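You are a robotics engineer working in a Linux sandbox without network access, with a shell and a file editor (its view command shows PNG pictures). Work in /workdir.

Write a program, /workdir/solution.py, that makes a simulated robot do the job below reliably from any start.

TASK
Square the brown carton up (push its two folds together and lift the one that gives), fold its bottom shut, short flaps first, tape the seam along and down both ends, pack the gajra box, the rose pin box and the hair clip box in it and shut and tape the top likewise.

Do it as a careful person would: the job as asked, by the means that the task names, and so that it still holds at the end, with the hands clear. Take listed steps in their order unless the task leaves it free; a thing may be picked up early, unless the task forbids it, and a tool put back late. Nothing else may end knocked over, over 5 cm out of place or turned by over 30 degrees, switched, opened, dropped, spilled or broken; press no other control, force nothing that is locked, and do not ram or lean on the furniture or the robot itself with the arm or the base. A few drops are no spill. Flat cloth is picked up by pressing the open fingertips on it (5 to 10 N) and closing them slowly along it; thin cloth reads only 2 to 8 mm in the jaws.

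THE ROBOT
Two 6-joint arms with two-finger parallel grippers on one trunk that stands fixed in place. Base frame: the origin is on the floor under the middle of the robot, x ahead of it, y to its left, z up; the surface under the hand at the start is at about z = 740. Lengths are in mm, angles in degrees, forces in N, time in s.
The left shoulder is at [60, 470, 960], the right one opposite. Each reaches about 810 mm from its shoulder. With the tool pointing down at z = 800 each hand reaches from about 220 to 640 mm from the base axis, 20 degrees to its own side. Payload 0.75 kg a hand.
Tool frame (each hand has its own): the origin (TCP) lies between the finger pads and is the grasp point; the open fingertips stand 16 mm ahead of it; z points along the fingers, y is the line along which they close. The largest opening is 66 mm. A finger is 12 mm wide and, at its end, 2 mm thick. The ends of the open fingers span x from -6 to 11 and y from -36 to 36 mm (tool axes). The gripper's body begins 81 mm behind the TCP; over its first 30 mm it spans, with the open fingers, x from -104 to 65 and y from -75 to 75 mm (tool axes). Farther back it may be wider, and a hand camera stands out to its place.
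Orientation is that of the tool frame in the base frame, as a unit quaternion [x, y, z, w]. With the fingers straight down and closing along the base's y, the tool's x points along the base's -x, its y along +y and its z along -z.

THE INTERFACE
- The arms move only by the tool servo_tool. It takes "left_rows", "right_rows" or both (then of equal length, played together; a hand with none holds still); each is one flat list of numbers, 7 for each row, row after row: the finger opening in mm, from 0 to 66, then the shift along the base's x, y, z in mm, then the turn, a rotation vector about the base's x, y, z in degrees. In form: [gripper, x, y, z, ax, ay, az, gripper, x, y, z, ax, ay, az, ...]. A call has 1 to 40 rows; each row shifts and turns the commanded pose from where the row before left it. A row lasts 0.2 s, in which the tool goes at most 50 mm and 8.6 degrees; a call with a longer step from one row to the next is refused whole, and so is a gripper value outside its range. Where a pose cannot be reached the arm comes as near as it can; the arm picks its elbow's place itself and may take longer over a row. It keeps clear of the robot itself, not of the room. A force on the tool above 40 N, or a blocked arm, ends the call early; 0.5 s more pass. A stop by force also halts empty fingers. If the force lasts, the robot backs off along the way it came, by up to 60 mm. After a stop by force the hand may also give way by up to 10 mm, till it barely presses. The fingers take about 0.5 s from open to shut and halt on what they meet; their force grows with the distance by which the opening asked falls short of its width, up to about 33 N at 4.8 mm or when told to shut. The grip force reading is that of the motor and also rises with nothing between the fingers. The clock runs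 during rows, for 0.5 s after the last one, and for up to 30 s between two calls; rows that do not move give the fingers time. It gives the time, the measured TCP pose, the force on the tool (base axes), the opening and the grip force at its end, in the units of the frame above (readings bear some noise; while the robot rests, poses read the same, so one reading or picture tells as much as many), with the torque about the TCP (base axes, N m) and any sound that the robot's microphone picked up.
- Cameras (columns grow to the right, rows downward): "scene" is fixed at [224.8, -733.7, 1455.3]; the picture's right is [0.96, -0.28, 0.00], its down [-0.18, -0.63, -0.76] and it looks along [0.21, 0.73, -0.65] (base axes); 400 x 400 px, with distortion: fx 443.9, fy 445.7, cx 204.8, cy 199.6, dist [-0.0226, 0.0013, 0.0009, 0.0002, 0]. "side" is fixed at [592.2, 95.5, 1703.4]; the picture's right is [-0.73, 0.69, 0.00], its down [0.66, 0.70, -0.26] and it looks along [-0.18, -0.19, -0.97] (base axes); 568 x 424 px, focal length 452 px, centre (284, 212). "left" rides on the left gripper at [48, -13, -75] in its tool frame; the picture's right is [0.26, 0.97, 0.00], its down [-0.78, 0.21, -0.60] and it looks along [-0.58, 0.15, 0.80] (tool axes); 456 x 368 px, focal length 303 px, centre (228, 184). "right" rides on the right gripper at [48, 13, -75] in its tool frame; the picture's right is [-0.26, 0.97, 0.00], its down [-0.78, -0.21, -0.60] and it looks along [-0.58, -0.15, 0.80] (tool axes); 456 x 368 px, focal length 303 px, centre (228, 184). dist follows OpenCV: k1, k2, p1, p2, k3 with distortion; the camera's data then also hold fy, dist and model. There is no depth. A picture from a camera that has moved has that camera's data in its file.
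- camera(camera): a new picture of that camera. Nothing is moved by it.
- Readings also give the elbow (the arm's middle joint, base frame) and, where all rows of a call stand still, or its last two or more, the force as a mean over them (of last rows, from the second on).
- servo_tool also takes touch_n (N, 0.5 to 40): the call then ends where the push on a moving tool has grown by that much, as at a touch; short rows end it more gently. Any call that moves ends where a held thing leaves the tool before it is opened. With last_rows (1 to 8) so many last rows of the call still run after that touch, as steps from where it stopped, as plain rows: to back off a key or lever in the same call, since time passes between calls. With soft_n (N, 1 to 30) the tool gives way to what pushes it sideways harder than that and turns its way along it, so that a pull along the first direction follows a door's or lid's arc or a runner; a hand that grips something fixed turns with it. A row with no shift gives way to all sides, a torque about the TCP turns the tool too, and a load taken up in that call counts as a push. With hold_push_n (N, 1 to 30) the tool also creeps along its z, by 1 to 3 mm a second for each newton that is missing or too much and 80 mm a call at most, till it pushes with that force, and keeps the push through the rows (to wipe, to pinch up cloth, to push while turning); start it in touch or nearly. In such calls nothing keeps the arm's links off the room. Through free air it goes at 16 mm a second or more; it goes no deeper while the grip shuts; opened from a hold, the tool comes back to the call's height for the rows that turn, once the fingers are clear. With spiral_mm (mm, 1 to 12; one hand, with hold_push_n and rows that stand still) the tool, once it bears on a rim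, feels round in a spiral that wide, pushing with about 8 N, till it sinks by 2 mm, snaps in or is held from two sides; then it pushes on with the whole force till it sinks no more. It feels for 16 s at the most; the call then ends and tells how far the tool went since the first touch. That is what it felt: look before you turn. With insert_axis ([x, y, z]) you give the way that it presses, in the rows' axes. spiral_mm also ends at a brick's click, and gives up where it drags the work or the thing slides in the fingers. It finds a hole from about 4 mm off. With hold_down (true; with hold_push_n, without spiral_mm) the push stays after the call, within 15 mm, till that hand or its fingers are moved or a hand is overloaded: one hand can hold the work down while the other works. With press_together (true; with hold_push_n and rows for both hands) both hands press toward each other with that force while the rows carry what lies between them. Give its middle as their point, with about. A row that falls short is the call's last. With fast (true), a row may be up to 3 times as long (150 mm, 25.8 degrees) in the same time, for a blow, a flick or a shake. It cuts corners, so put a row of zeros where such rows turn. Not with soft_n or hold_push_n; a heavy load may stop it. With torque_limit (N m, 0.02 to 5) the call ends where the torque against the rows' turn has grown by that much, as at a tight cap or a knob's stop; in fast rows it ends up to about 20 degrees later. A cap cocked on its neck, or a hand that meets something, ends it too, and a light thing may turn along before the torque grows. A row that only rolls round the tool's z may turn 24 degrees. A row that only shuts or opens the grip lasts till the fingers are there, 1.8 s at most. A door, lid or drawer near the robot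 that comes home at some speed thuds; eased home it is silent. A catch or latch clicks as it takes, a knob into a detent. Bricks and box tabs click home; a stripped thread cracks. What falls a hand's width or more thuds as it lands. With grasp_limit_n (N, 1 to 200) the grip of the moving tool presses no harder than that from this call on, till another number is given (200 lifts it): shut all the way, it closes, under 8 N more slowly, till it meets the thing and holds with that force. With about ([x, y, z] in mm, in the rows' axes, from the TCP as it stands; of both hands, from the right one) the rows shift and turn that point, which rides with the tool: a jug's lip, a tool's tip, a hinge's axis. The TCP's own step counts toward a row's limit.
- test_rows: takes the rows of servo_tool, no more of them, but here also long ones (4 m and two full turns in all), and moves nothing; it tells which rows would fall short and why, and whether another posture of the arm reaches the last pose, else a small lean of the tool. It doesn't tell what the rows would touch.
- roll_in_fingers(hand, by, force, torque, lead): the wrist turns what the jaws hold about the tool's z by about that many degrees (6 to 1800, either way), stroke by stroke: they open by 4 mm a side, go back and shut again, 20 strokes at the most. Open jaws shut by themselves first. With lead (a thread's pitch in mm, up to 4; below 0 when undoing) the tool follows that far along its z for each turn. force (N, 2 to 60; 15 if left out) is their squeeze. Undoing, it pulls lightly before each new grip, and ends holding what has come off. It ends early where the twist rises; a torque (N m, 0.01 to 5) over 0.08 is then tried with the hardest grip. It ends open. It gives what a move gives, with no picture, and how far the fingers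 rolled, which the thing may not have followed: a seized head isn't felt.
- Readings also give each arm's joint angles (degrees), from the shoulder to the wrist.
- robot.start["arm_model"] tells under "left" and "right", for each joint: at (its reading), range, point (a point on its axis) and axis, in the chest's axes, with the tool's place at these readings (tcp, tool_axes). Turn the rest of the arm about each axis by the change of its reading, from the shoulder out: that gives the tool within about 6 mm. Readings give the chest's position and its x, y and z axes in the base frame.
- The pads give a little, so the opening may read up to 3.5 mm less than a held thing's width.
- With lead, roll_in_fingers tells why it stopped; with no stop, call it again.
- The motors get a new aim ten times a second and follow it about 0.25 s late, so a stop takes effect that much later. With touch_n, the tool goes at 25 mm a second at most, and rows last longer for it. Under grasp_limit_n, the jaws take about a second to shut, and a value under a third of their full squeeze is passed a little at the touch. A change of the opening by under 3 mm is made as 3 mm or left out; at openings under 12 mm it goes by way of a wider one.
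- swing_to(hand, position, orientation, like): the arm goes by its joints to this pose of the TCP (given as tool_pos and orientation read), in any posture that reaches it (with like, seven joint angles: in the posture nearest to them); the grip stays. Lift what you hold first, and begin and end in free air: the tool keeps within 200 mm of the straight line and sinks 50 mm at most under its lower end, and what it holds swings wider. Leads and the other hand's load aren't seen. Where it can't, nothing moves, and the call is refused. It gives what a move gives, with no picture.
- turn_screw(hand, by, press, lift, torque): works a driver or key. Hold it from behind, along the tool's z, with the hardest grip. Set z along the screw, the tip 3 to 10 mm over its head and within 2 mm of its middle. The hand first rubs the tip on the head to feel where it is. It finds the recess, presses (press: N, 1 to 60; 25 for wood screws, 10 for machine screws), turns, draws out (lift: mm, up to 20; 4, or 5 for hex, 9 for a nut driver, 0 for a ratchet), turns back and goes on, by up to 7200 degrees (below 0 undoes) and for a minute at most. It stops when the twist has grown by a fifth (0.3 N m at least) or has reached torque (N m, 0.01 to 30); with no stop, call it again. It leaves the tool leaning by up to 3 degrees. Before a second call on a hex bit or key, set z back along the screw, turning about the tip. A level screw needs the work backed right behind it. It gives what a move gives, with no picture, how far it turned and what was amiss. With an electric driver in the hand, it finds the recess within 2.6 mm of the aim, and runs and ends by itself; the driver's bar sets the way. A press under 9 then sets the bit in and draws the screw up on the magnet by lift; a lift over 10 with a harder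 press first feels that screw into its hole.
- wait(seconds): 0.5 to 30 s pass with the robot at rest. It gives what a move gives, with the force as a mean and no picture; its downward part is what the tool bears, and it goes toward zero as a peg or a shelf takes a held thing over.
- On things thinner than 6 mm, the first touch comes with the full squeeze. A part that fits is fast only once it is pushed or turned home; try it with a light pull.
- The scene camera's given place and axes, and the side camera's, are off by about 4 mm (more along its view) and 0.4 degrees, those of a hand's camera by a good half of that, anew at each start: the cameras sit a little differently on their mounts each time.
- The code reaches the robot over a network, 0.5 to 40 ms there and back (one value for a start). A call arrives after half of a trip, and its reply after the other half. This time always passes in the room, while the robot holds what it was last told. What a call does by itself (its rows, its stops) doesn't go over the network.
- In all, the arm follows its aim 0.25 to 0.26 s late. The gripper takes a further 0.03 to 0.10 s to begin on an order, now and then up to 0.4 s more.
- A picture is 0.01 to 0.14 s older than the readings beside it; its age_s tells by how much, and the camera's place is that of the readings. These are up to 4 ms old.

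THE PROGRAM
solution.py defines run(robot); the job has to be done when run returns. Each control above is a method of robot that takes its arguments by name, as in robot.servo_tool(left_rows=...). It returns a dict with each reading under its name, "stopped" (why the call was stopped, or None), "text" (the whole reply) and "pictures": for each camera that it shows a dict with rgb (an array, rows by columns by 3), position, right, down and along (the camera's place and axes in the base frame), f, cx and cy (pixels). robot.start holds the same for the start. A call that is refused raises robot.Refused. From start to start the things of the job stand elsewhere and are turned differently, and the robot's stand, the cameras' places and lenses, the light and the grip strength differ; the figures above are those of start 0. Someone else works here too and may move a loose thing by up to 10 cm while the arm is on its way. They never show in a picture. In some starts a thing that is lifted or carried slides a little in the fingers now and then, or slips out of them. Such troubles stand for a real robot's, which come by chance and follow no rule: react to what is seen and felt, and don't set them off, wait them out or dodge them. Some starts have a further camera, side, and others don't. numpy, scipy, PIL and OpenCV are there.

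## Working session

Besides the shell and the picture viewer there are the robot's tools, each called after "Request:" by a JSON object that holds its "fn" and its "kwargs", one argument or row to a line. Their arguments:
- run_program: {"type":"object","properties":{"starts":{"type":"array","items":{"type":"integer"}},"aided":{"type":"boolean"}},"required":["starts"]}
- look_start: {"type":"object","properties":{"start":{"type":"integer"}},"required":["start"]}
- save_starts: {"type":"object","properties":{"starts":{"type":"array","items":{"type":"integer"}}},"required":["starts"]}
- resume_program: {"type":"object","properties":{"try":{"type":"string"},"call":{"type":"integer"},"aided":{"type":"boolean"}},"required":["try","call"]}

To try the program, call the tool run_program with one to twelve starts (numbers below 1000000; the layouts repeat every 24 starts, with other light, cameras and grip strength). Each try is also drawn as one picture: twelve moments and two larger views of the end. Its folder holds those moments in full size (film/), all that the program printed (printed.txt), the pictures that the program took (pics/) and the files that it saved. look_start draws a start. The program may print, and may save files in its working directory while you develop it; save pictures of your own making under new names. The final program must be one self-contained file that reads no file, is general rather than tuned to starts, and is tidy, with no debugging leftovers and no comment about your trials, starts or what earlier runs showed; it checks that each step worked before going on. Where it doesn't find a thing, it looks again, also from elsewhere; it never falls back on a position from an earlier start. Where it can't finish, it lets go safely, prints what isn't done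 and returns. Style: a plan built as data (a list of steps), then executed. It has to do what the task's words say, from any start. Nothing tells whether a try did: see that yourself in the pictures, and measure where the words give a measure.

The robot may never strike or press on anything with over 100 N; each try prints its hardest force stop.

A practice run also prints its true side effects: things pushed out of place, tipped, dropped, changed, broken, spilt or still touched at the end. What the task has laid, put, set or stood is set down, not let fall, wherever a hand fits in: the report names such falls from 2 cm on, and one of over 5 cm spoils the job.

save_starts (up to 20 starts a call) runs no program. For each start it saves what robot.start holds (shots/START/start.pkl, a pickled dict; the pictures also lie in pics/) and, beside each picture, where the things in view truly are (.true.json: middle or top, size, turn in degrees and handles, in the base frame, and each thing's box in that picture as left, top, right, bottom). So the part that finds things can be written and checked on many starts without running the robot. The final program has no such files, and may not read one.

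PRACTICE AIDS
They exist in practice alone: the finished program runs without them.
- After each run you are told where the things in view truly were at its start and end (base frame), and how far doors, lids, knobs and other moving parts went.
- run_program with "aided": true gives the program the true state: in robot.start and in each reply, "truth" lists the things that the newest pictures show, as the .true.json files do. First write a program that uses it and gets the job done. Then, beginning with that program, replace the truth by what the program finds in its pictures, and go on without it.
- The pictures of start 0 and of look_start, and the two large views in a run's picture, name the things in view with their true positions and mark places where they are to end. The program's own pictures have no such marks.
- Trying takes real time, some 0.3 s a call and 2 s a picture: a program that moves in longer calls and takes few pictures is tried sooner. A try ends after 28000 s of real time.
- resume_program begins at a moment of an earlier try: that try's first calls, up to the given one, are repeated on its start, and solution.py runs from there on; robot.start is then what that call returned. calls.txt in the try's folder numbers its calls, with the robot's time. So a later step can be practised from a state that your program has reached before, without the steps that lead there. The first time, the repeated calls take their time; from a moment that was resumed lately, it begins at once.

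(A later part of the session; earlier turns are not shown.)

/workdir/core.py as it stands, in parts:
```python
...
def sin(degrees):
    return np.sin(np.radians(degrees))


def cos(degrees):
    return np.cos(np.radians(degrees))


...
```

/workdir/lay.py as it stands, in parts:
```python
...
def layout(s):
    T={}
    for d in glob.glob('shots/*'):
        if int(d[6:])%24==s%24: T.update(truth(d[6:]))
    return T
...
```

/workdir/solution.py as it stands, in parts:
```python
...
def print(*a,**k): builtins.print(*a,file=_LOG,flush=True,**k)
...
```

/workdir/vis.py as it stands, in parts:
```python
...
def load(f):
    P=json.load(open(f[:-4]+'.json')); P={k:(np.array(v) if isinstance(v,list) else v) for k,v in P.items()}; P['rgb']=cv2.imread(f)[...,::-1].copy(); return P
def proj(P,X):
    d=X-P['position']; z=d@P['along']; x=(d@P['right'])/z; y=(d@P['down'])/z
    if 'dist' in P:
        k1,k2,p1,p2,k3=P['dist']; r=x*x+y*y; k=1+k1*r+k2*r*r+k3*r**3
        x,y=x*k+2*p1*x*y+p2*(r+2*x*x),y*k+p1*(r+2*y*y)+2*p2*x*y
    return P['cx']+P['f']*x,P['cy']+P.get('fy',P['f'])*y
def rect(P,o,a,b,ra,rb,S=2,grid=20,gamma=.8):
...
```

```bash
cd /workdir; sed -n '/^def holdat/,/^def run/p' runs/033_start12/solution.py | cut -c1-300; cat runs/033_start12/log.txt | cut -c1-200 | head -30; tail -12 runs/016_start12/solution.py | cut -c1-250; cat runs/016_start12/log.txt | tail -24 | cut -c1-200
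```

```text
def holdat(b,P,nB,R0,n0,lift=22):
    """carry the pinched carton so that its held wall faces nB, fingertips at P"""
    p0=b.cmd['right'][0]+b.cmd['right'][1][:,2]*16; a0=b.nB; a1=nB; path=[]
    m0=p0-az(a0)*72; m1=P-az(a1)*72; n=int(abs(a1-a0)//20)+1
    for f in np.linspace(0,1,n+1):
        a=a0+(a1-a0)*f; path.append(PT('right',m0+(m1-m0)*f+az(a)*72+Z*lift,rot(Z,a-n0)@R0))
    b.play({'right':path+[PT('right',P,rot(Z,a1-n0)@R0)]},step=15,turn=6,still=2); b.nB=nB; b.show('held'); b.carton()
def push(b,h,H,o,pre=45,end=104,r=48,tilt=50,F=4,stages=([0],[15,30],[45,60],[75,90])):
    R=inward(-o,tilt)
    def fp(A,F=0,off=0,r=r):
        a=np.radians(A); n=o*np.cos(a)+Z*np.sin(a)
        return PT(h,H+r*(Z*np.cos(a)-o*np.sin(a))+(7+off)*n,R,0,-n*F)
    b.play({h:[fp(0,0,pre+30),fp(0,0,pre)]},still=1)
    for AA in (*stages,[end]):
        b.play({h:[fp(A,F) for A in AA]},step=6,still=2); b.show(f'fold {AA[-1]}'); b.carton()
    b.cam('side')
    b.play({h:[fp(90,0,20,r-10),PT(h,H+o*40+Z*50,R),PT(h,H+o*110+Z*70,R)]},step=15); b.carton()
def run(robot):
[193.9] held: L [344 241 950] e[0 0 0] F[ 2 -2  0] g0 R [430 -88 912] e[-7  2 -1] F[ 2 -2 13] g3
    BBF=2 BTF=7 LW=64 RW=64  root [297.0, -53.0, 865.0] yaw -87.0 tilt 94
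{'name': 'brown carton back wall', 'centre': [430.0, -107.0, 856.0], 'moves': 'turns', 'axis': [0.07, 0.01, 1.0], 'pivot': [434.0, -207.0, 857.0], 'now': 116.1, 'shut_open': [90.0, 0.0]} [430.  -88.4 
[200.9] fold 0: L [380  13 955] e[ 6  9 -4] F[-2  4  0] g0 R [430 -88 912] e[-7  2 -1] F[ 1 -1 11] g3
    BBF=2 BTF=7 LBF=3 LW=83 RW=83  root [287.0, -98.0, 864.0] yaw -87.0 tilt 94
[202.9] fold 30: L [379  -9 946] e[ 5  9 -5] F[-3  6  0] g0 R [430 -88 912] e[-7  2 -1] F[ 2 -1 10] g3
    BTF=8 LBF=6 LW=108 RW=108  root [296.0, -157.0, 863.0] yaw -87.0 tilt 93
[205.0] fold 60: L [379 -27 926] e[ 2  8 -6] F[-5  8  1] g0 R [431 -89 912] e[-6  1 -2] F[ 3 -2 10] g3
    BTF=8 LBF=4 LTF=-2 LW=125 RW=125  root [318.0, -193.0, 862.0] yaw -87.0 tilt 93
[207.1] fold 90: L [384 -36 914] e[2 4 9] F[-5  9  9] g0 R [433 -89 911] e[-4  1 -2] F[ 4 -1  7] g3
    BTF=8 LTF=-4 LW=134 RW=134  root [333.0, -210.0, 862.0] yaw -88.0 tilt 93
[208.6] fold 104: L [386 -38 914] e[ 2  0 20] F[-6  8 15] g0 R [434 -91 911] e[-3 -1 -2] F[5 1 5] g3
    BTF=8 LTF=-4 LW=135 RW=135  root [336.0, -212.0, 862.0] yaw -88.0 tilt 94
    BTF=8 LTF=-2 LW=88 RW=88  root [289.0, -109.0, 864.0] yaw -88.0 tilt 93
[219.7] held: L [385 115 972] e[ 2  0 -6] F[ 2 -2 -1] g0 R [283 -84 912] e[-10   6  -1] F[ 0 -1  6] g3
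    LW=88 RW=88  root [431.0, -69.0, 859.0] yaw 93.0 tilt 91
{'name': 'brown carton back wall', 'centre': [287.0, -72.0, 856.0], 'moves': 'turns', 'axis': [-0.02, 0.0, 1.0], 'pivot': [283.0, 28.0, 856.0], 'now': 92.2, 'shut_open': [90.0, 0.0]} [282.8 -83.9 912.
[223.3] fold 0: L [333  47 957] e[ 2  7 -1] F[-2  2  1] g0 R [283 -84 912] e[-10   6  -1] F[ 0 -1  7] g3
    LW=88 RW=88  root [431.0, -69.0, 859.0] yaw 93.0 tilt 91
[225.2] fold 30: L [336  26 949] e[ 4  8 -3] F[-1  3  0] g0 R [283 -84 912] e[-10   6  -1] F[ 0 -1  6] g3
    LW=65 RW=65  root [421.0, -123.0, 859.0] yaw 93.0 tilt 91
[227.3] fold 60: L [340  11 930] e[ 7 10 -3] F[-1  4  0] g0 R [283 -84 912] e[-10   6  -1] F[-1 -2  7] g3
    LW=54 RW=54  root [409.0, -148.0, 858.0] yaw 93.0 tilt 91
[229.4] fold 90: L [343   4 908] e[6 9 1] F[0 2 1] g0 R [283 -84 912] e[-10   6  -1] F[ 0 -1  7] g3
    LW=50 RW=50  root [404.0, -155.0, 858.0] yaw 93.0 tilt 91
[231.0] fold 104: L [345   2 898] e[6 6 2] F[1 1 1] g0 R [283 -84 912] e[-10   6  -1] F[ 0 -2  7] g3
    LW=50 RW=50  root [403.0, -156.0, 858.0] yaw 93.0 tilt 91
    LW=70 RW=70  root [425.0, -111.0, 860.0] yaw 93.0 tilt 92
[239.2] held: L [340 150 977] e[ 1 -1 -2] F[ 2 -2 -1] g0 R [ 333 -151  912] e[-13   8  -1] F[0 0 9] g3
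    FTF=3 LW=69 RW=69  root [400.0, -30.0, 856.0] yaw 168.0 tilt 90
        b.by(h,[0,0,-45],touch_n=4,step=3); b.show('touch'); print(tip(b,h))
    for F in (2,10,14,18,22,26,30):
        b.play({'left':[PT('left',c+u*173+Z*1,RL,0,-u*F)],'right':[PT('right',c-u*177+Z*(8+F*.7),RR,40,u*F)]},step=4,still=3); b.show(f'in {F}'); b.carton()
        if wall(b)>5: break
    def corner(a,sh=0): return c+u*(-34-sh-140*np.cos(np.radians(a)))+Z*(3+140*np.sin(np.radians(a)))
    for a,sh,tl,F in [(20,0,28,8),(30,0,28,5),(40,10,30,3),(55,30,35,3),(70,40,44,2)]:
        b.play({'left':[PT('left',c+u*(173-sh)+Z*2,RLf(tl),0,-u*F)],'right':[PT('right',corner(a,sh)-u*12-Z*20,RR,40,u*F)]},step=5,still=3); b.show(f'arc {a}'); b.carton()
    b.cam('side')
    b.play({'right':[PT('right',corner(55,sh)-u*12-Z*20,RR),PT('right',corner(30,sh)-u*30+Z*10,RR)]},step=5,still=3); b.carton()
    b.by('left',u*20+Z*120); b.carton()
    b.take(robot.wait(seconds=5)); b.carton()
    b.take(robot.wait(seconds=25)); b.carton(); b.cam('scene','side')
[10.1] touch: L [436  52 757] e[-7  1  0] F[-2  2  2] g0 R [ 444 -328  759] e[1 1 0] F[-1  0  6] g40
[ 443.2 -326.7  743. ]
[12.4] in 2: L [434  43 759] e[-4  5  2] F[-3  4  2] g0 R [ 436 -314  761] e[-6 -6 -5] F[-1 -2 -1] g40
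    LW=2  root [443.0, -66.0, 742.0] yaw -90.0 tilt 0
[15.3] in 10: L [433  42 759] e[15 28 -4] F[-3 16  4] g0 R [ 435 -314  762] e[  0 -30 -11] F[  2 -14  -2] g40
    LW=2  root [442.0, -67.0, 742.0] yaw -90.0 tilt 0
[17.4] in 14: L [433  42 760] e[26 40 -8] F[-2 19  4] g0 R [ 435 -313  765] e[  4 -42 -13] F[  2 -17  -1] g40
    LW=2  root [442.0, -67.0, 743.0] yaw -90.0 tilt 1
[19.5] in 18: L [433  42 760] e[ 36  52 -11] F[-5 28  6] g0 R [ 437 -312  770] e[ 11 -53 -12] F[  3 -24  -1] g40
    LW=6  root [442.0, -67.0, 742.0] yaw -89.0 tilt 0
[22.4] arc 20: L [431  41 760] e[ 8 21 -3] F[-1  9  0] g0 R [ 436 -313  778] e[  0 -24 -11] F[ 1 -8 -2] g40
    LW=8  root [441.0, -68.0, 743.0] yaw -89.0 tilt 0
[24.6] arc 30: L [432  41 760] e[ 1 12 -1] F[-3  9  3] g0 R [ 438 -310  802] e[ -1 -21  -9] F[ 1 -8 -2] g40
    LW=8  root [442.0, -68.0, 749.0] yaw -89.0 tilt 4
[26.5] arc 40: L [434  38 759] e[-1 12  1] F[-6 12  6] g0 R [ 439 -310  820] e[ -1 -19 -10] F[ 1 -7 -1] g40
    LW=8  root [444.0, -71.0, 755.0] yaw -89.0 tilt 8
[28.8] arc 55: L [443  25 757] e[ 8 18 -1] F[-3  9  3] g0 R [ 439 -297  846] e[ -1 -13  -9] F[ 0 -6  0] g40
    LW=41  root [455.0, -85.0, 742.0] yaw -88.0 tilt 0
[31.1] arc 70: L [443   4 772] e[ 5  2 17] F[-4  8 15] g0 R [ 447 -287  870] e[  7 -23  -1] F[-1 -9  7] g40
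    LW=62  root [458.0, -106.0, 750.0] yaw -85.0 tilt 5
    LW=22  root [455.0, -106.0, 743.0] yaw -87.0 tilt 1
    LW=22  root [455.0, -106.0, 742.0] yaw -87.0 tilt 0
    LW=22  root [455.0, -106.0, 742.0] yaw -87.0 tilt 0
    LW=22  root [455.0, -106.0, 742.0] yaw -87.0 tilt 0
```

```bash
cd /workdir; sed -n '/^def run/,$p' runs/045_start12/solution.py | cut -c1-300; sed -n '/^def run/,$p' runs/018_start12/solution.py | cut -c1-300;  cat runs/018_start12/log.txt | cut -c1-200 | tail -24; cat runs/020_start12/log.txt | cut -c1-200; cat runs/041_start12/log.txt | cut -c1-200; cat shots/0/pics/000_side.true.json | python3 -c "
import json,sys
d=json.load(sys.stdin); d=d if isinstance(d,list) else d['things']
for t in d: print({k:v for k,v in t.items() if k not in('box','box_px')})" | cut -c1-260
```

```text
def run(robot):
    b=Dev(robot); b.cam('side'); m,t,o=frame(b)
    R=leaning(-t,28); p=m+t*78+Z*4
    b.move(left=[b.goal['left'].shifted(Z*60),Way(p+Z*85+o*18+t*30,R,66),Way(p+Z*65+o*18,R,66)],free=.7,rest=1)
    for dz,dy,F in((35,16,3),(15,6,6),(0,0,10),(0,0,16)):
        b.move(left=Way(p+Z*dz+o*dy,R,66,-Z*F),step=6,rest=2); b.show(f'straddle {dz}')
    g=b.goal['right']; b.move(right=[g.shifted(Z*40-o*20),g.shifted(Z*90-o*140)],step=15,rest=1); b.show('right off'); b.cam('side','scene')
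    takegun(b); b.cam('side'); heldupdate(b); m,t,o=frame(b)
    b.move(right=[gw(b,m-t*150-o*170+Z*30,t,0),gw(b,m-t*150+Z*0,t,0)],rest=2,free=1); b.cam('side'); heldupdate(b); gshow(b,'ready')
    print(b.reading['text'][:1500])
def run(robot):
    b=Bot(robot); c,u,v=V(443,-136,740),Y,X
    def RLf(t): return rot(v,-t)@tool(-Z,u)
    RL=RLf(47); RR=rot(v,5)@tool(-Z,-v)
    def corner(a,sh=0): return c+u*(-34-sh-140*np.cos(np.radians(a)))+Z*(3+140*np.sin(np.radians(a)))
    b.cmd['left']=PT('left',c+u*(173-85),RL,0,-u*4)[:2]; b.cmd['right']=PT('right',corner(105,85)-u*12-Z*20,RR,40,u*4)[:2]; b.g={'left':0,'right':40}
    def arc(a,sh,tl,F,n=3):
        b.play({'left':[PT('left',c+u*(173-sh)+Z*0,RLf(tl),0,-u*F)],'right':[PT('right',corner(a,sh)-u*12-Z*20,RR,40,u*F)]},step=5,still=n); b.show(f'arc {a}'); b.carton()
    b.carton()
    for i in range(2): b.take(robot.wait(seconds=30)); b.carton()
    def back():
      for a in [(85,85,45,2),(75,85,45,1),(65,85,45,0),(55,85,45,0),(45,85,45,0),(40,85,45,0)]: arc(*a)
      b.take(robot.wait(seconds=20)); b.carton()
    back()
    for a in [(60,85,45,4),(85,85,45,4),(105,85,47,4),(120,85,47,4)]: arc(*a)
    b.cam('side')
    arc(100,85,47,4)
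    back()
    LW=57 RW=57  root [454.0, -148.0, 742.0] yaw -87.0 tilt 0
[136.6] arc 60: L [432 -46 757] e[0 3 2] F[1 0 0] g0 R [ 436 -328  854] e[-4 -3 -7] F[ 0 -1 -1] g40
    LW=68 RW=68  root [450.0, -157.0, 742.0] yaw -84.0 tilt 0
[140.3] arc 85: L [432 -46 757] e[0 3 2] F[1 0 0] g0 R [ 437 -269  879] e[-1 -2 -1] F[-3 -2  0] g40
    LW=91 RW=91  root [452.0, -157.0, 748.0] yaw -83.0 tilt 3
[143.4] arc 105: L [450 -32 756] e[19 16  2] F[2 8 0] g0 R [ 444 -240  872] e[  7 -22  -4] F[ -5 -11   0] g40
    LW=105 RBF=5 RW=105  root [466.0, -162.0, 748.0] yaw -86.0 tilt 2
[146.1] arc 120: L [463 -21 756] e[32 27  1] F[ 1 16  3] g0 R [ 452 -228  862] e[ 17 -43   0] F[ -8 -20   8] g40
    LW=111 RBF=7 RW=111  root [479.0, -156.0, 746.0] yaw -87.0 tilt 2
[149.2] arc 100: L [448 -33 756] e[17 15  1] F[1 8 3] g0 R [ 443 -242  869] e[  6 -11  -9] F[ 3 -3  0] g40
    LW=105 RBF=5 RW=105  root [466.0, -162.0, 747.0] yaw -85.0 tilt 1
[152.2] arc 85: L [446 -34 756] e[9 9 3] F[0 4 6] g0 R [ 440 -272  873] e[ 0  2 -6] F[ 3  2 -1] g40
    LW=86 RBF=2 RW=86  root [462.0, -147.0, 742.0] yaw -87.0 tilt 1
[154.5] arc 75: L [446 -34 756] e[6 6 4] F[-1  3  4] g0 R [ 443 -299  870] e[ 1  2 -5] F[ 3  1 -1] g40
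    LW=74 RBF=2 RW=74  root [463.0, -146.0, 742.0] yaw -86.0 tilt 0
[156.8] arc 65: L [446 -34 756] e[3 2 4] F[2 1 3] g0 R [ 442 -323  860] e[-1  4 -6] F[ 3  1 -1] g40
    LW=63 RW=63  root [463.0, -146.0, 742.0] yaw -86.0 tilt 0
[158.9] arc 55: L [446 -34 756] e[3 2 4] F[2 0 3] g0 R [ 443 -344  851] e[ 0  5 -2] F[3 1 0] g40
    LW=61 RW=61  root [463.0, -146.0, 742.0] yaw -86.0 tilt 0
[161.0] arc 45: L [446 -34 756] e[3 2 4] F[2 1 3] g0 R [ 446 -363  842] e[3 4 4] F[1 0 1] g40
    LW=61 RW=61  root [463.0, -146.0, 742.0] yaw -86.0 tilt 0
[162.8] arc 40: L [446 -34 756] e[3 2 4] F[2 1 2] g0 R [ 445 -372  834] e[2 4 5] F[0 1 1] g40
    LW=61 RW=61  root [463.0, -146.0, 742.0] yaw -86.0 tilt 0
    LW=61 RW=61  root [463.0, -146.0, 742.0] yaw -86.0 tilt 0
[  77.4   35.9  141.6 -106.6   89.3   87.6] [  57.6   37.1  132.5 -126.    83.9   81.6]
   extra {'right hand out of reach, approached as far as the arm can': "row 14 (row 14: the arm would meet the robot's body; short by 3.0 mm and 1.0 degrees)"}
   STOPPED None
[171.6] front: L [347 195 949] e[-3 -5 -1] F[ 3 -1  0] g0 R [ 306 -232  868] e[0 0 0] F[-1  0  2] g50
[  78.3   34.4  143.7 -105.7   88.    87.3]
[175.4] in: L [347 195 949] e[-3 -5 -1] F[ 2 -2  0] g0 R [ 411 -224  868] e[-2  1  0] F[-1 -1  2] g50
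    LW=61 RW=61  root [463.0, -146.0, 742.0] yaw -86.0 tilt 0
[177.2] pinch: L [347 195 949] e[-3 -5 -1] F[ 3 -2  0] g0 R [ 411 -224  867] e[-2  1 -1] F[-1 -1  1] g3
    LW=64 RW=61  root [463.0, -155.0, 743.0] yaw -87.0 tilt 1
[178.9] lift: L [347 195 949] e[-3 -5 -1] F[ 2 -2  0] g0 R [ 411 -219  888] e[ -2  -2 -11] F[ 0 -1 -3] g3
    LW=64 RW=61  root [467.0, -152.0, 765.0] yaw -88.0 tilt 1
[185.2] hang: L [347 195 949] e[-3 -5 -1] F[ 3 -2  0] g0 R [408 -68 942] e[-2  1 -7] F[-4 -4 -2] g3
    LW=65 RW=65  root [328.0, 31.0, 870.0] yaw -125.0 tilt 86
[188.1] down: L [347 195 949] e[-3 -5 -1] F[ 3 -2  0] g0 R [413 -69 913] e[3 1 6] F[ 2  2 13] g3
    BBF=2 FTF=2 LW=71 RW=71  root [322.0, 32.0, 856.0] yaw -125.0 tilt 90
    FTF=2 LW=71 RW=71  root [322.0, 32.0, 856.0] yaw -125.0 tilt 90
    FTF=2 LW=71 RW=71  root [322.0, 32.0, 856.0] yaw -125.0 tilt 90
[282] pinch: R[470 -165 940] e[1 -1 0] F[3 3 0] g2 LB=78 LW=88 root[334, -186, 856] -34/90
[286] fold 55: R[437 -142 917] e[-5 0 -2] F[0 1 2] g2 LB=81 LW=88 RB=55 root[332, -181, 859] -31/90
[287] fold 70: R[422 -118 940] e[-15 22 31] F[-8 0 28] g4 BT=3 LB=89 LW=88 RB=54 root[328, -166, 873] -27/91
[289] fold 78: R[438 -140 912] e[8 -6 18] F[4 0 11] g27 BB=-3 BT=7 LB=91 LW=87 RB=48 root[333, -174, 857] -33/90
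[290] fold 84: R[421 -131 890] e[-2 -2 5] F[0 1 4] g46 BT=6 LB=91 LW=87 RB=69 root[330, -176, 856] -34/90
[293] fold 100: R[419 -123 893] e[-3 4 7] F[-1 1 3] g46 BT=4 LB=78 LW=87 RB=92 root[332, -179, 858] -34/90
[295] fold 130: R[419 -126 872] e[-2 1 4] F[1 1 4] g46 LB=78 LW=87 RB=132 root[330, -181, 856] -33/90
[299] off: R[420 -126 1011] e[-1 0 7] F[-3 -4 -2] g46 LB=78 LW=87 RB=68 root[335, -185, 856] -34/90
{'name': 'gajra box', 'centre': [310.0, 107.0, 758.0], 'size': [125.0, 52.0, 36.0], 'yaw': 60.0, 'tilt': 0, 'foot_top_z': [740.0, 776.0]}
{'name': 'brown carton inside', 'top': [397.0, -149.0, 813.0], 'size': [188.0, 128.0], 'yaw': -125.0}
{'name': 'rose pin box', 'centre': [439.0, 51.0, 755.0], 'size': [105.0, 45.0, 30.0], 'yaw': -34.0, 'tilt': 0, 'foot_top_z': [740.0, 770.0]}
{'name': 'hair clip box', 'centre': [628.0, 142.0, 757.0], 'size': [85.0, 50.0, 34.0], 'yaw': -115.0, 'tilt': 0, 'foot_top_z': [740.0, 774.0]}
{'name': 'brown carton left bottom flap', 'centre': [384.0, -103.0, 748.0], 'handles': [[348.0, -105.0, 749.0]], 'moves': 'turns', 'axis': [-0.57, -0.82, 0.03], 'pivot': [413.0, -123.0, 748.0], 'now': 0.0, 'shut_open': [90.0, 0.0]}
{'name': 'brown carton front bottom flap', 'centre': [363.0, -125.0, 742.0], 'handles': [[359.0, -83.0, 742.0]], 'moves': 'turns', 'axis': [0.58, 0.82, 0.0], 'pivot': [392.0, -146.0, 742.0], 'now': 0.0, 'shut_open': [90.0, 0.0]}
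{'name': 'brown carton back bottom flap', 'centre': [283.0, -240.0, 751.0], 'handles': [[242.0, -250.0, 751.0]], 'moves': 'turns', 'axis': [-0.58, -0.82, 0.0], 'pivot': [312.0, -260.0, 751.0], 'now': 0.0, 'shut_open': [90.0, 0.0]}
{'name': 'brown carton left wall', 'centre': [447.0, -147.0, 748.0], 'moves': 'turns', 'axis': [-0.82, 0.58, 0.0], 'pivot': [407.0, -205.0, 749.0], 'now': 2.0, 'shut_open': [90.0, 0.0]}
{'name': 'brown carton right bottom flap', 'centre': [268.0, -266.0, 744.0], 'handles': [[259.0, -232.0, 743.0]], 'moves': 'turns', 'axis': [0.57, 0.82, -0.03], 'pivot': [298.0, -287.0, 744.0], 'now': -0.0, 'shut_open': [90.0, 0.0]}
{'name': 'brown carton back wall', 'centre': [349.0, -286.0, 751.0], 'moves': 'turns', 'axis': [-0.82, 0.58, 0.0], 'pivot': [292.0, -368.0, 749.0], 'now': 178.0, 'shut_open': [90.0, 0.0]}
{'name': 'brown carton right wall', 'centre': [332.0, -311.0, 744.0], 'moves': 'turns', 'axis': [-0.82, 0.58, 0.0], 'pivot': [372.0, -254.0, 743.0], 'now': 2.0, 'shut_open': [90.0, 0.0]}
{'name': 'brown carton left top flap', 'centre': [510.0, -192.0, 748.0], 'handles': [[533.0, -208.0, 748.0]], 'moves': 'turns', 'axis': [0.57, 0.82, -0.03], 'pivot': [481.0, -171.0, 748.0], 'now': 0.0, 'shut_open': [90.0, 0.0]}
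{'name': 'brown carton front top flap', 'centre': [496.0, -219.0, 742.0], 'handles': [[518.0, -234.0, 742.0]], 'moves': 'turns', 'axis': [-0.58, -0.82, 0.0], 'pivot': [467.0, -198.0, 742.0], 'now': 0.0, 'shut_open': [90.0, 0.0]}
{'name': 'brown carton back top flap', 'centre': [416.0, -333.0, 751.0], 'handles': [[438.0, -349.0, 751.0]], 'moves': 'turns', 'axis': [0.58, 0.82, 0.0], 'pivot': [386.0, -313.0, 751.0], 'now': 0.0, 'shut_open': [90.0, 0.0]}
{'name': 'brown carton right top flap', 'centre': [395.0, -356.0, 744.0], 'handles': [[417.0, -371.0, 744.0]], 'moves': 'turns', 'axis': [-0.57, -0.82, 0.03], 'pivot': [366.0, -335.0, 744.0], 'now': -0.0, 'shut_open': [90.0, 0.0]}
{'name': 'red tape gun', 'centre': [416.0, -457.0, 769.0], 'size': [307.0, 125.0, 58.0], 'yaw': 11.0, 'tilt': 0, 'foot_top_z': [740.0, 798.0], 'handles': [[328.0, -491.0, 769.0]]}
```

```bash
cd /workdir
cat > t1.py <<'E'
from vis import *
import sys
ims=[]
for s in (1,3,5,6,8,14,19,21):
    P=load(f'shots/{s}/pics/000_side.png')
    ims.append(rect(P,np.array([0,0,740.]),np.array([0,-1,0.]),np.array([-1,0,0.]),(-400,750),(-900,-100),S=.42,grid=0)[...,::-1])
cv2.imwrite('v/a.png',np.vstack([np.hstack(ims[:4]),np.hstack(ims[4:])]))
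E
python3 t1.py; python3 -c "
from lay import *
for s in range(24):
    T=layout(s); print(s,{k:T['carton leaflet'][k] for k in('centre','size','yaw','tilt','foot_top_z')} if 'carton leaflet' in T else None)
" | head -8; grep -h -o '"position": \[[^]]*\]' shots/{1,3,5,6,8,14,19,21}/pics/000_side.json; cat shots/1/pics/000_scene.json | tr -d ' \n'; nproc
```

```text
0 {'centre': [695.0, -189.0, 873.0], 'size': [420.0, 193.0, 265.0], 'yaw': -91.0, 'tilt': 0, 'foot_top_z': [740.0, 1005.0]}
1 {'centre': [741.0, -231.0, 873.0], 'size': [420.0, 193.0, 265.0], 'yaw': -89.0, 'tilt': 0, 'foot_top_z': [740.0, 1005.0]}
2 {'centre': [724.0, -230.0, 873.0], 'size': [420.0, 193.0, 265.0], 'yaw': -96.0, 'tilt': 0, 'foot_top_z': [740.0, 1005.0]}
3 {'centre': [692.0, -186.0, 873.0], 'size': [420.0, 193.0, 265.0], 'yaw': -90.0, 'tilt': 0, 'foot_top_z': [740.0, 1005.0]}
4 {'centre': [655.0, -183.0, 873.0], 'size': [420.0, 193.0, 265.0], 'yaw': -89.0, 'tilt': 0, 'foot_top_z': [740.0, 1005.0]}
5 {'centre': [742.0, -286.0, 873.0], 'size': [420.0, 193.0, 265.0], 'yaw': -90.0, 'tilt': 0, 'foot_top_z': [740.0, 1005.0]}
6 None
7 {'centre': [709.0, -131.0, 873.0], 'size': [420.0, 193.0, 265.0], 'yaw': -84.0, 'tilt': 0, 'foot_top_z': [740.0, 1005.0]}
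"position": [-96.9, -19.7, 2016.4]
"position": [170.2, -108.6, 1721.3]
"position": [176.4, -363.4, 1684.6]
"position": [217.5, 65.7, 1735.4]
"position": [550.8, -341.4, 1658.5]
"position": [-10.1, 153.2, 2012.9]
"position": [-163.2, 327.8, 2345.2]
"position": [145.0, 184.3, 1663.9]
{"position":[-139.9,417.8,1338.1],"right":[-0.6986,-0.7155,0.0],"down":[-0.3907,0.3815,-0.8377],"along":[0.5994,-0.5853,-0.5461],"f":452.8,"cx":204.8,"cy":199.6,"fy":454.6,"dist":[-0.0226,0.0013,0.0009,0.0002,0],"model":"radial","age_s":0.096}2
```

View /workdir/v/a.png

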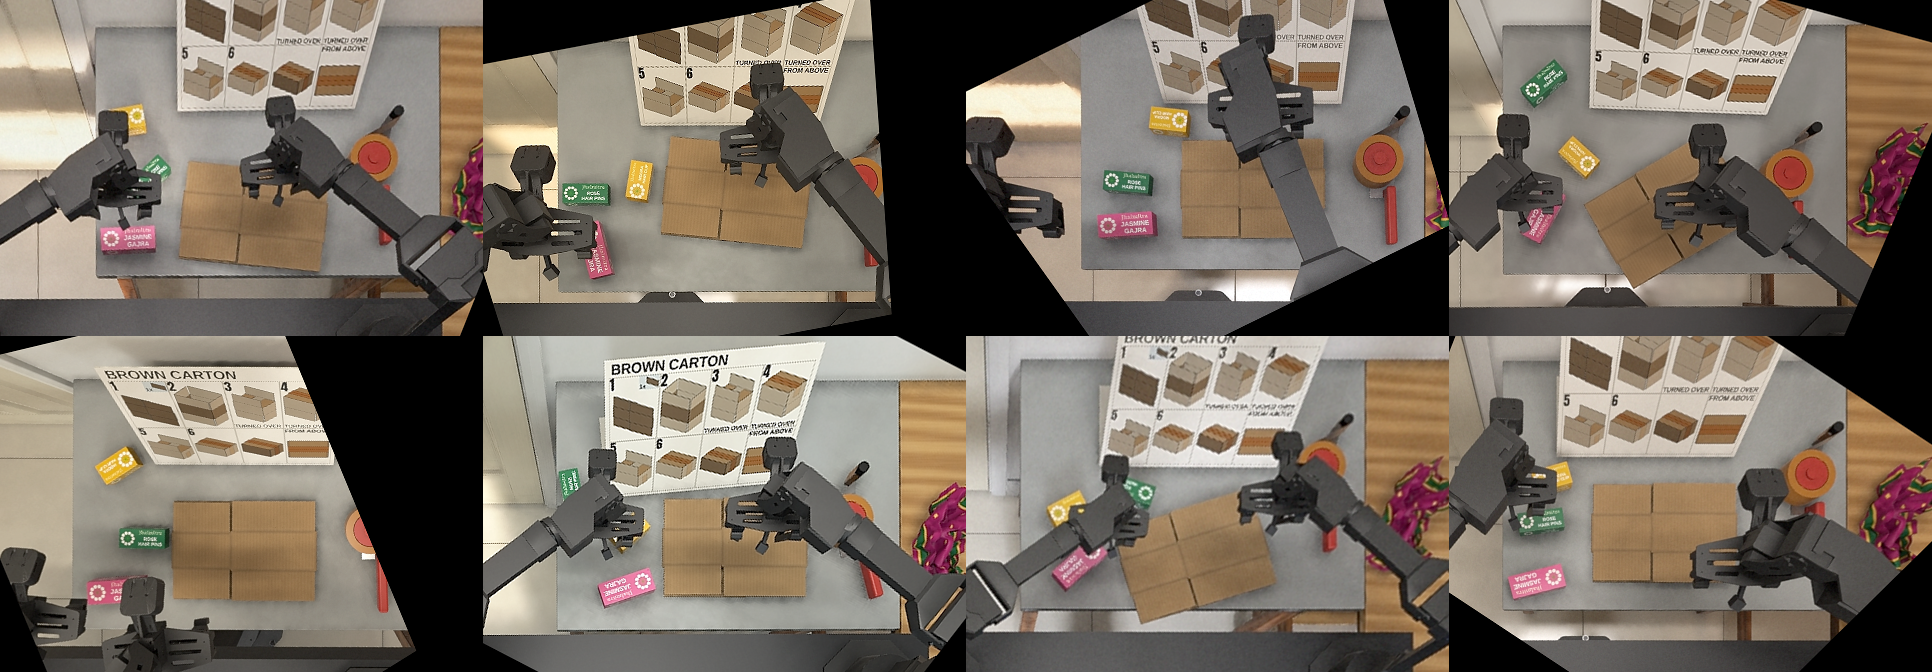

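```bash
cd /workdir; cat > t2.py <<'E'
from vis import *
from lay import *
import glob
cols={'gajra box':(200,0,255),'rose pin box':(0,150,0),'hair clip box':(0,200,255),'carton':(30,80,140),'hub':(0,0,255),'roll':(255,0,0),'table':(90,90,90),'wood':(255,200,0)}
im=np.full((800,1000,3),255,np.uint8); rng=np.random.default_rng(0)
def px(a,b): return int(300+a*400),int(500-b*300)
for k in np.arange(-1,2,.25): cv2.line(im,px(k,-2),px(k,2),(225,225,225)); cv2.line(im,px(-2,k),px(2,k),(225,225,225)); cv2.putText(im,f'{k:.2f}',(px(k,0)[0],790),0,.4,(0,0,0)); cv2.putText(im,f'{k:.2f}',(0,px(0,k)[1]),0,.4,(0,0,0))
W=[]
for d in glob.glob('shots/*'):
    T=layout(int(d[6:]))
    for cam in('side','scene'):
        P=load(f'{d}/pics/000_{cam}.png'); rgb=P['rgb'].astype('f')+6
        def S(X):
            u,v=proj(P,X); ok=(u>1)&(v>1)&(u<rgb.shape[1]-1)&(v<rgb.shape[0]-1); return rgb[v[ok].astype(int),u[ok].astype(int)]
        c=S(np.c_[rng.uniform(320,600,3000),rng.uniform(-500,120,3000),np.full(3000,740)]); sat=np.log(c.max(1)/c.min(1)); g=c[(sat<.3)&(c.mean(1)>105)&(c.mean(1)<215)]; w=np.median(g,0); W.append(w)
        def patch(c,yaw,a,b,z,n=12):
            e=np.array([np.cos(np.radians(yaw)),np.sin(np.radians(yaw)),0]); f=np.cross([0,0,1],e); return np.array([c[0],c[1],z])+rng.uniform(-a,a,(n,1))*e+rng.uniform(-b,b,(n,1))*f
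        Q={n:patch(T[n]['centre'],T[n]['yaw'],T[n]['size'][0]/2-12,T[n]['size'][1]/2-12,T[n]['foot_top_z'][1]) for n in cols if n in T}
        Q['carton']=patch(T['brown carton left wall']['centre'],0,50,50,750); Q['wood']=patch([750,-750],0,40,40,740,3); Q['table']=patch([450,100],0,100,30,740,5)
        if 'red tape gun' in T:
            t=T['red tape gun']; a=np.radians(t['yaw']); h=np.array(t['centre'][:2])+35*np.array([np.cos(a),np.sin(a)])+8.5*np.array([-np.sin(a),np.cos(a)]); Q['hub']=patch(h,0,15,15,796,5); Q['roll']=patch(h+[0,46],0,8,2,795,3)
        for n,X in Q.items():
            for p in S(X):
                l=np.log(p/w); cv2.circle(im,px(l[0]-l[1],l[1]-l[2]),1,cols[n],-1)
cv2.imwrite('v/a.png',im); W=np.array(W); print(W.min(0),W.max(0),np.percentile(np.log(W[:,0]/W[:,2]),[0,10,50,90,100]))
ims=[cv2.resize(cv2.imread(f'shots/{s}/pics/000_scene.png'),(260,260),interpolation=cv2.INTER_AREA) for s in range(1,22)]
cv2.imwrite('v/b.png',np.vstack([np.hstack(ims[i*7:i*7+7]) for i in range(3)]))
for cam in('scene','side'):
    A=np.array([load(f'{d}/pics/000_{cam}.png')['position'] for d in sorted(glob.glob('shots/*'),key=lambda d:int(d[6:]))]); print(cam,A.min(0),A.max(0)); print(A[[1,25,2,26,3,27]].round().tolist())
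E
python3 t2.py
```

```text
[105. 111. 107.] [187. 189. 193.] [-0.12177184 -0.04193876  0.03372807  0.12950205  0.18540327]
scene [ -326.5 -1109.8  1301.2] [ 684.1  864.1 2179.7]
[[-140.0, 418.0, 1338.0], [169.0, -698.0, 1497.0], [155.0, 862.0, 1633.0], [279.0, 663.0, 1329.0], [124.0, -718.0, 1390.0], [201.0, -687.0, 1465.0]]
side [-163.2 -413.9 1658.5] [ 729.6  327.8 2345.2]
[[-97.0, -20.0, 2016.0], [240.0, -9.0, 1750.0], [730.0, 56.0, 2055.0], [182.0, 79.0, 1725.0], [170.0, -109.0, 1721.0], [163.0, 47.0, 1708.0]]
```

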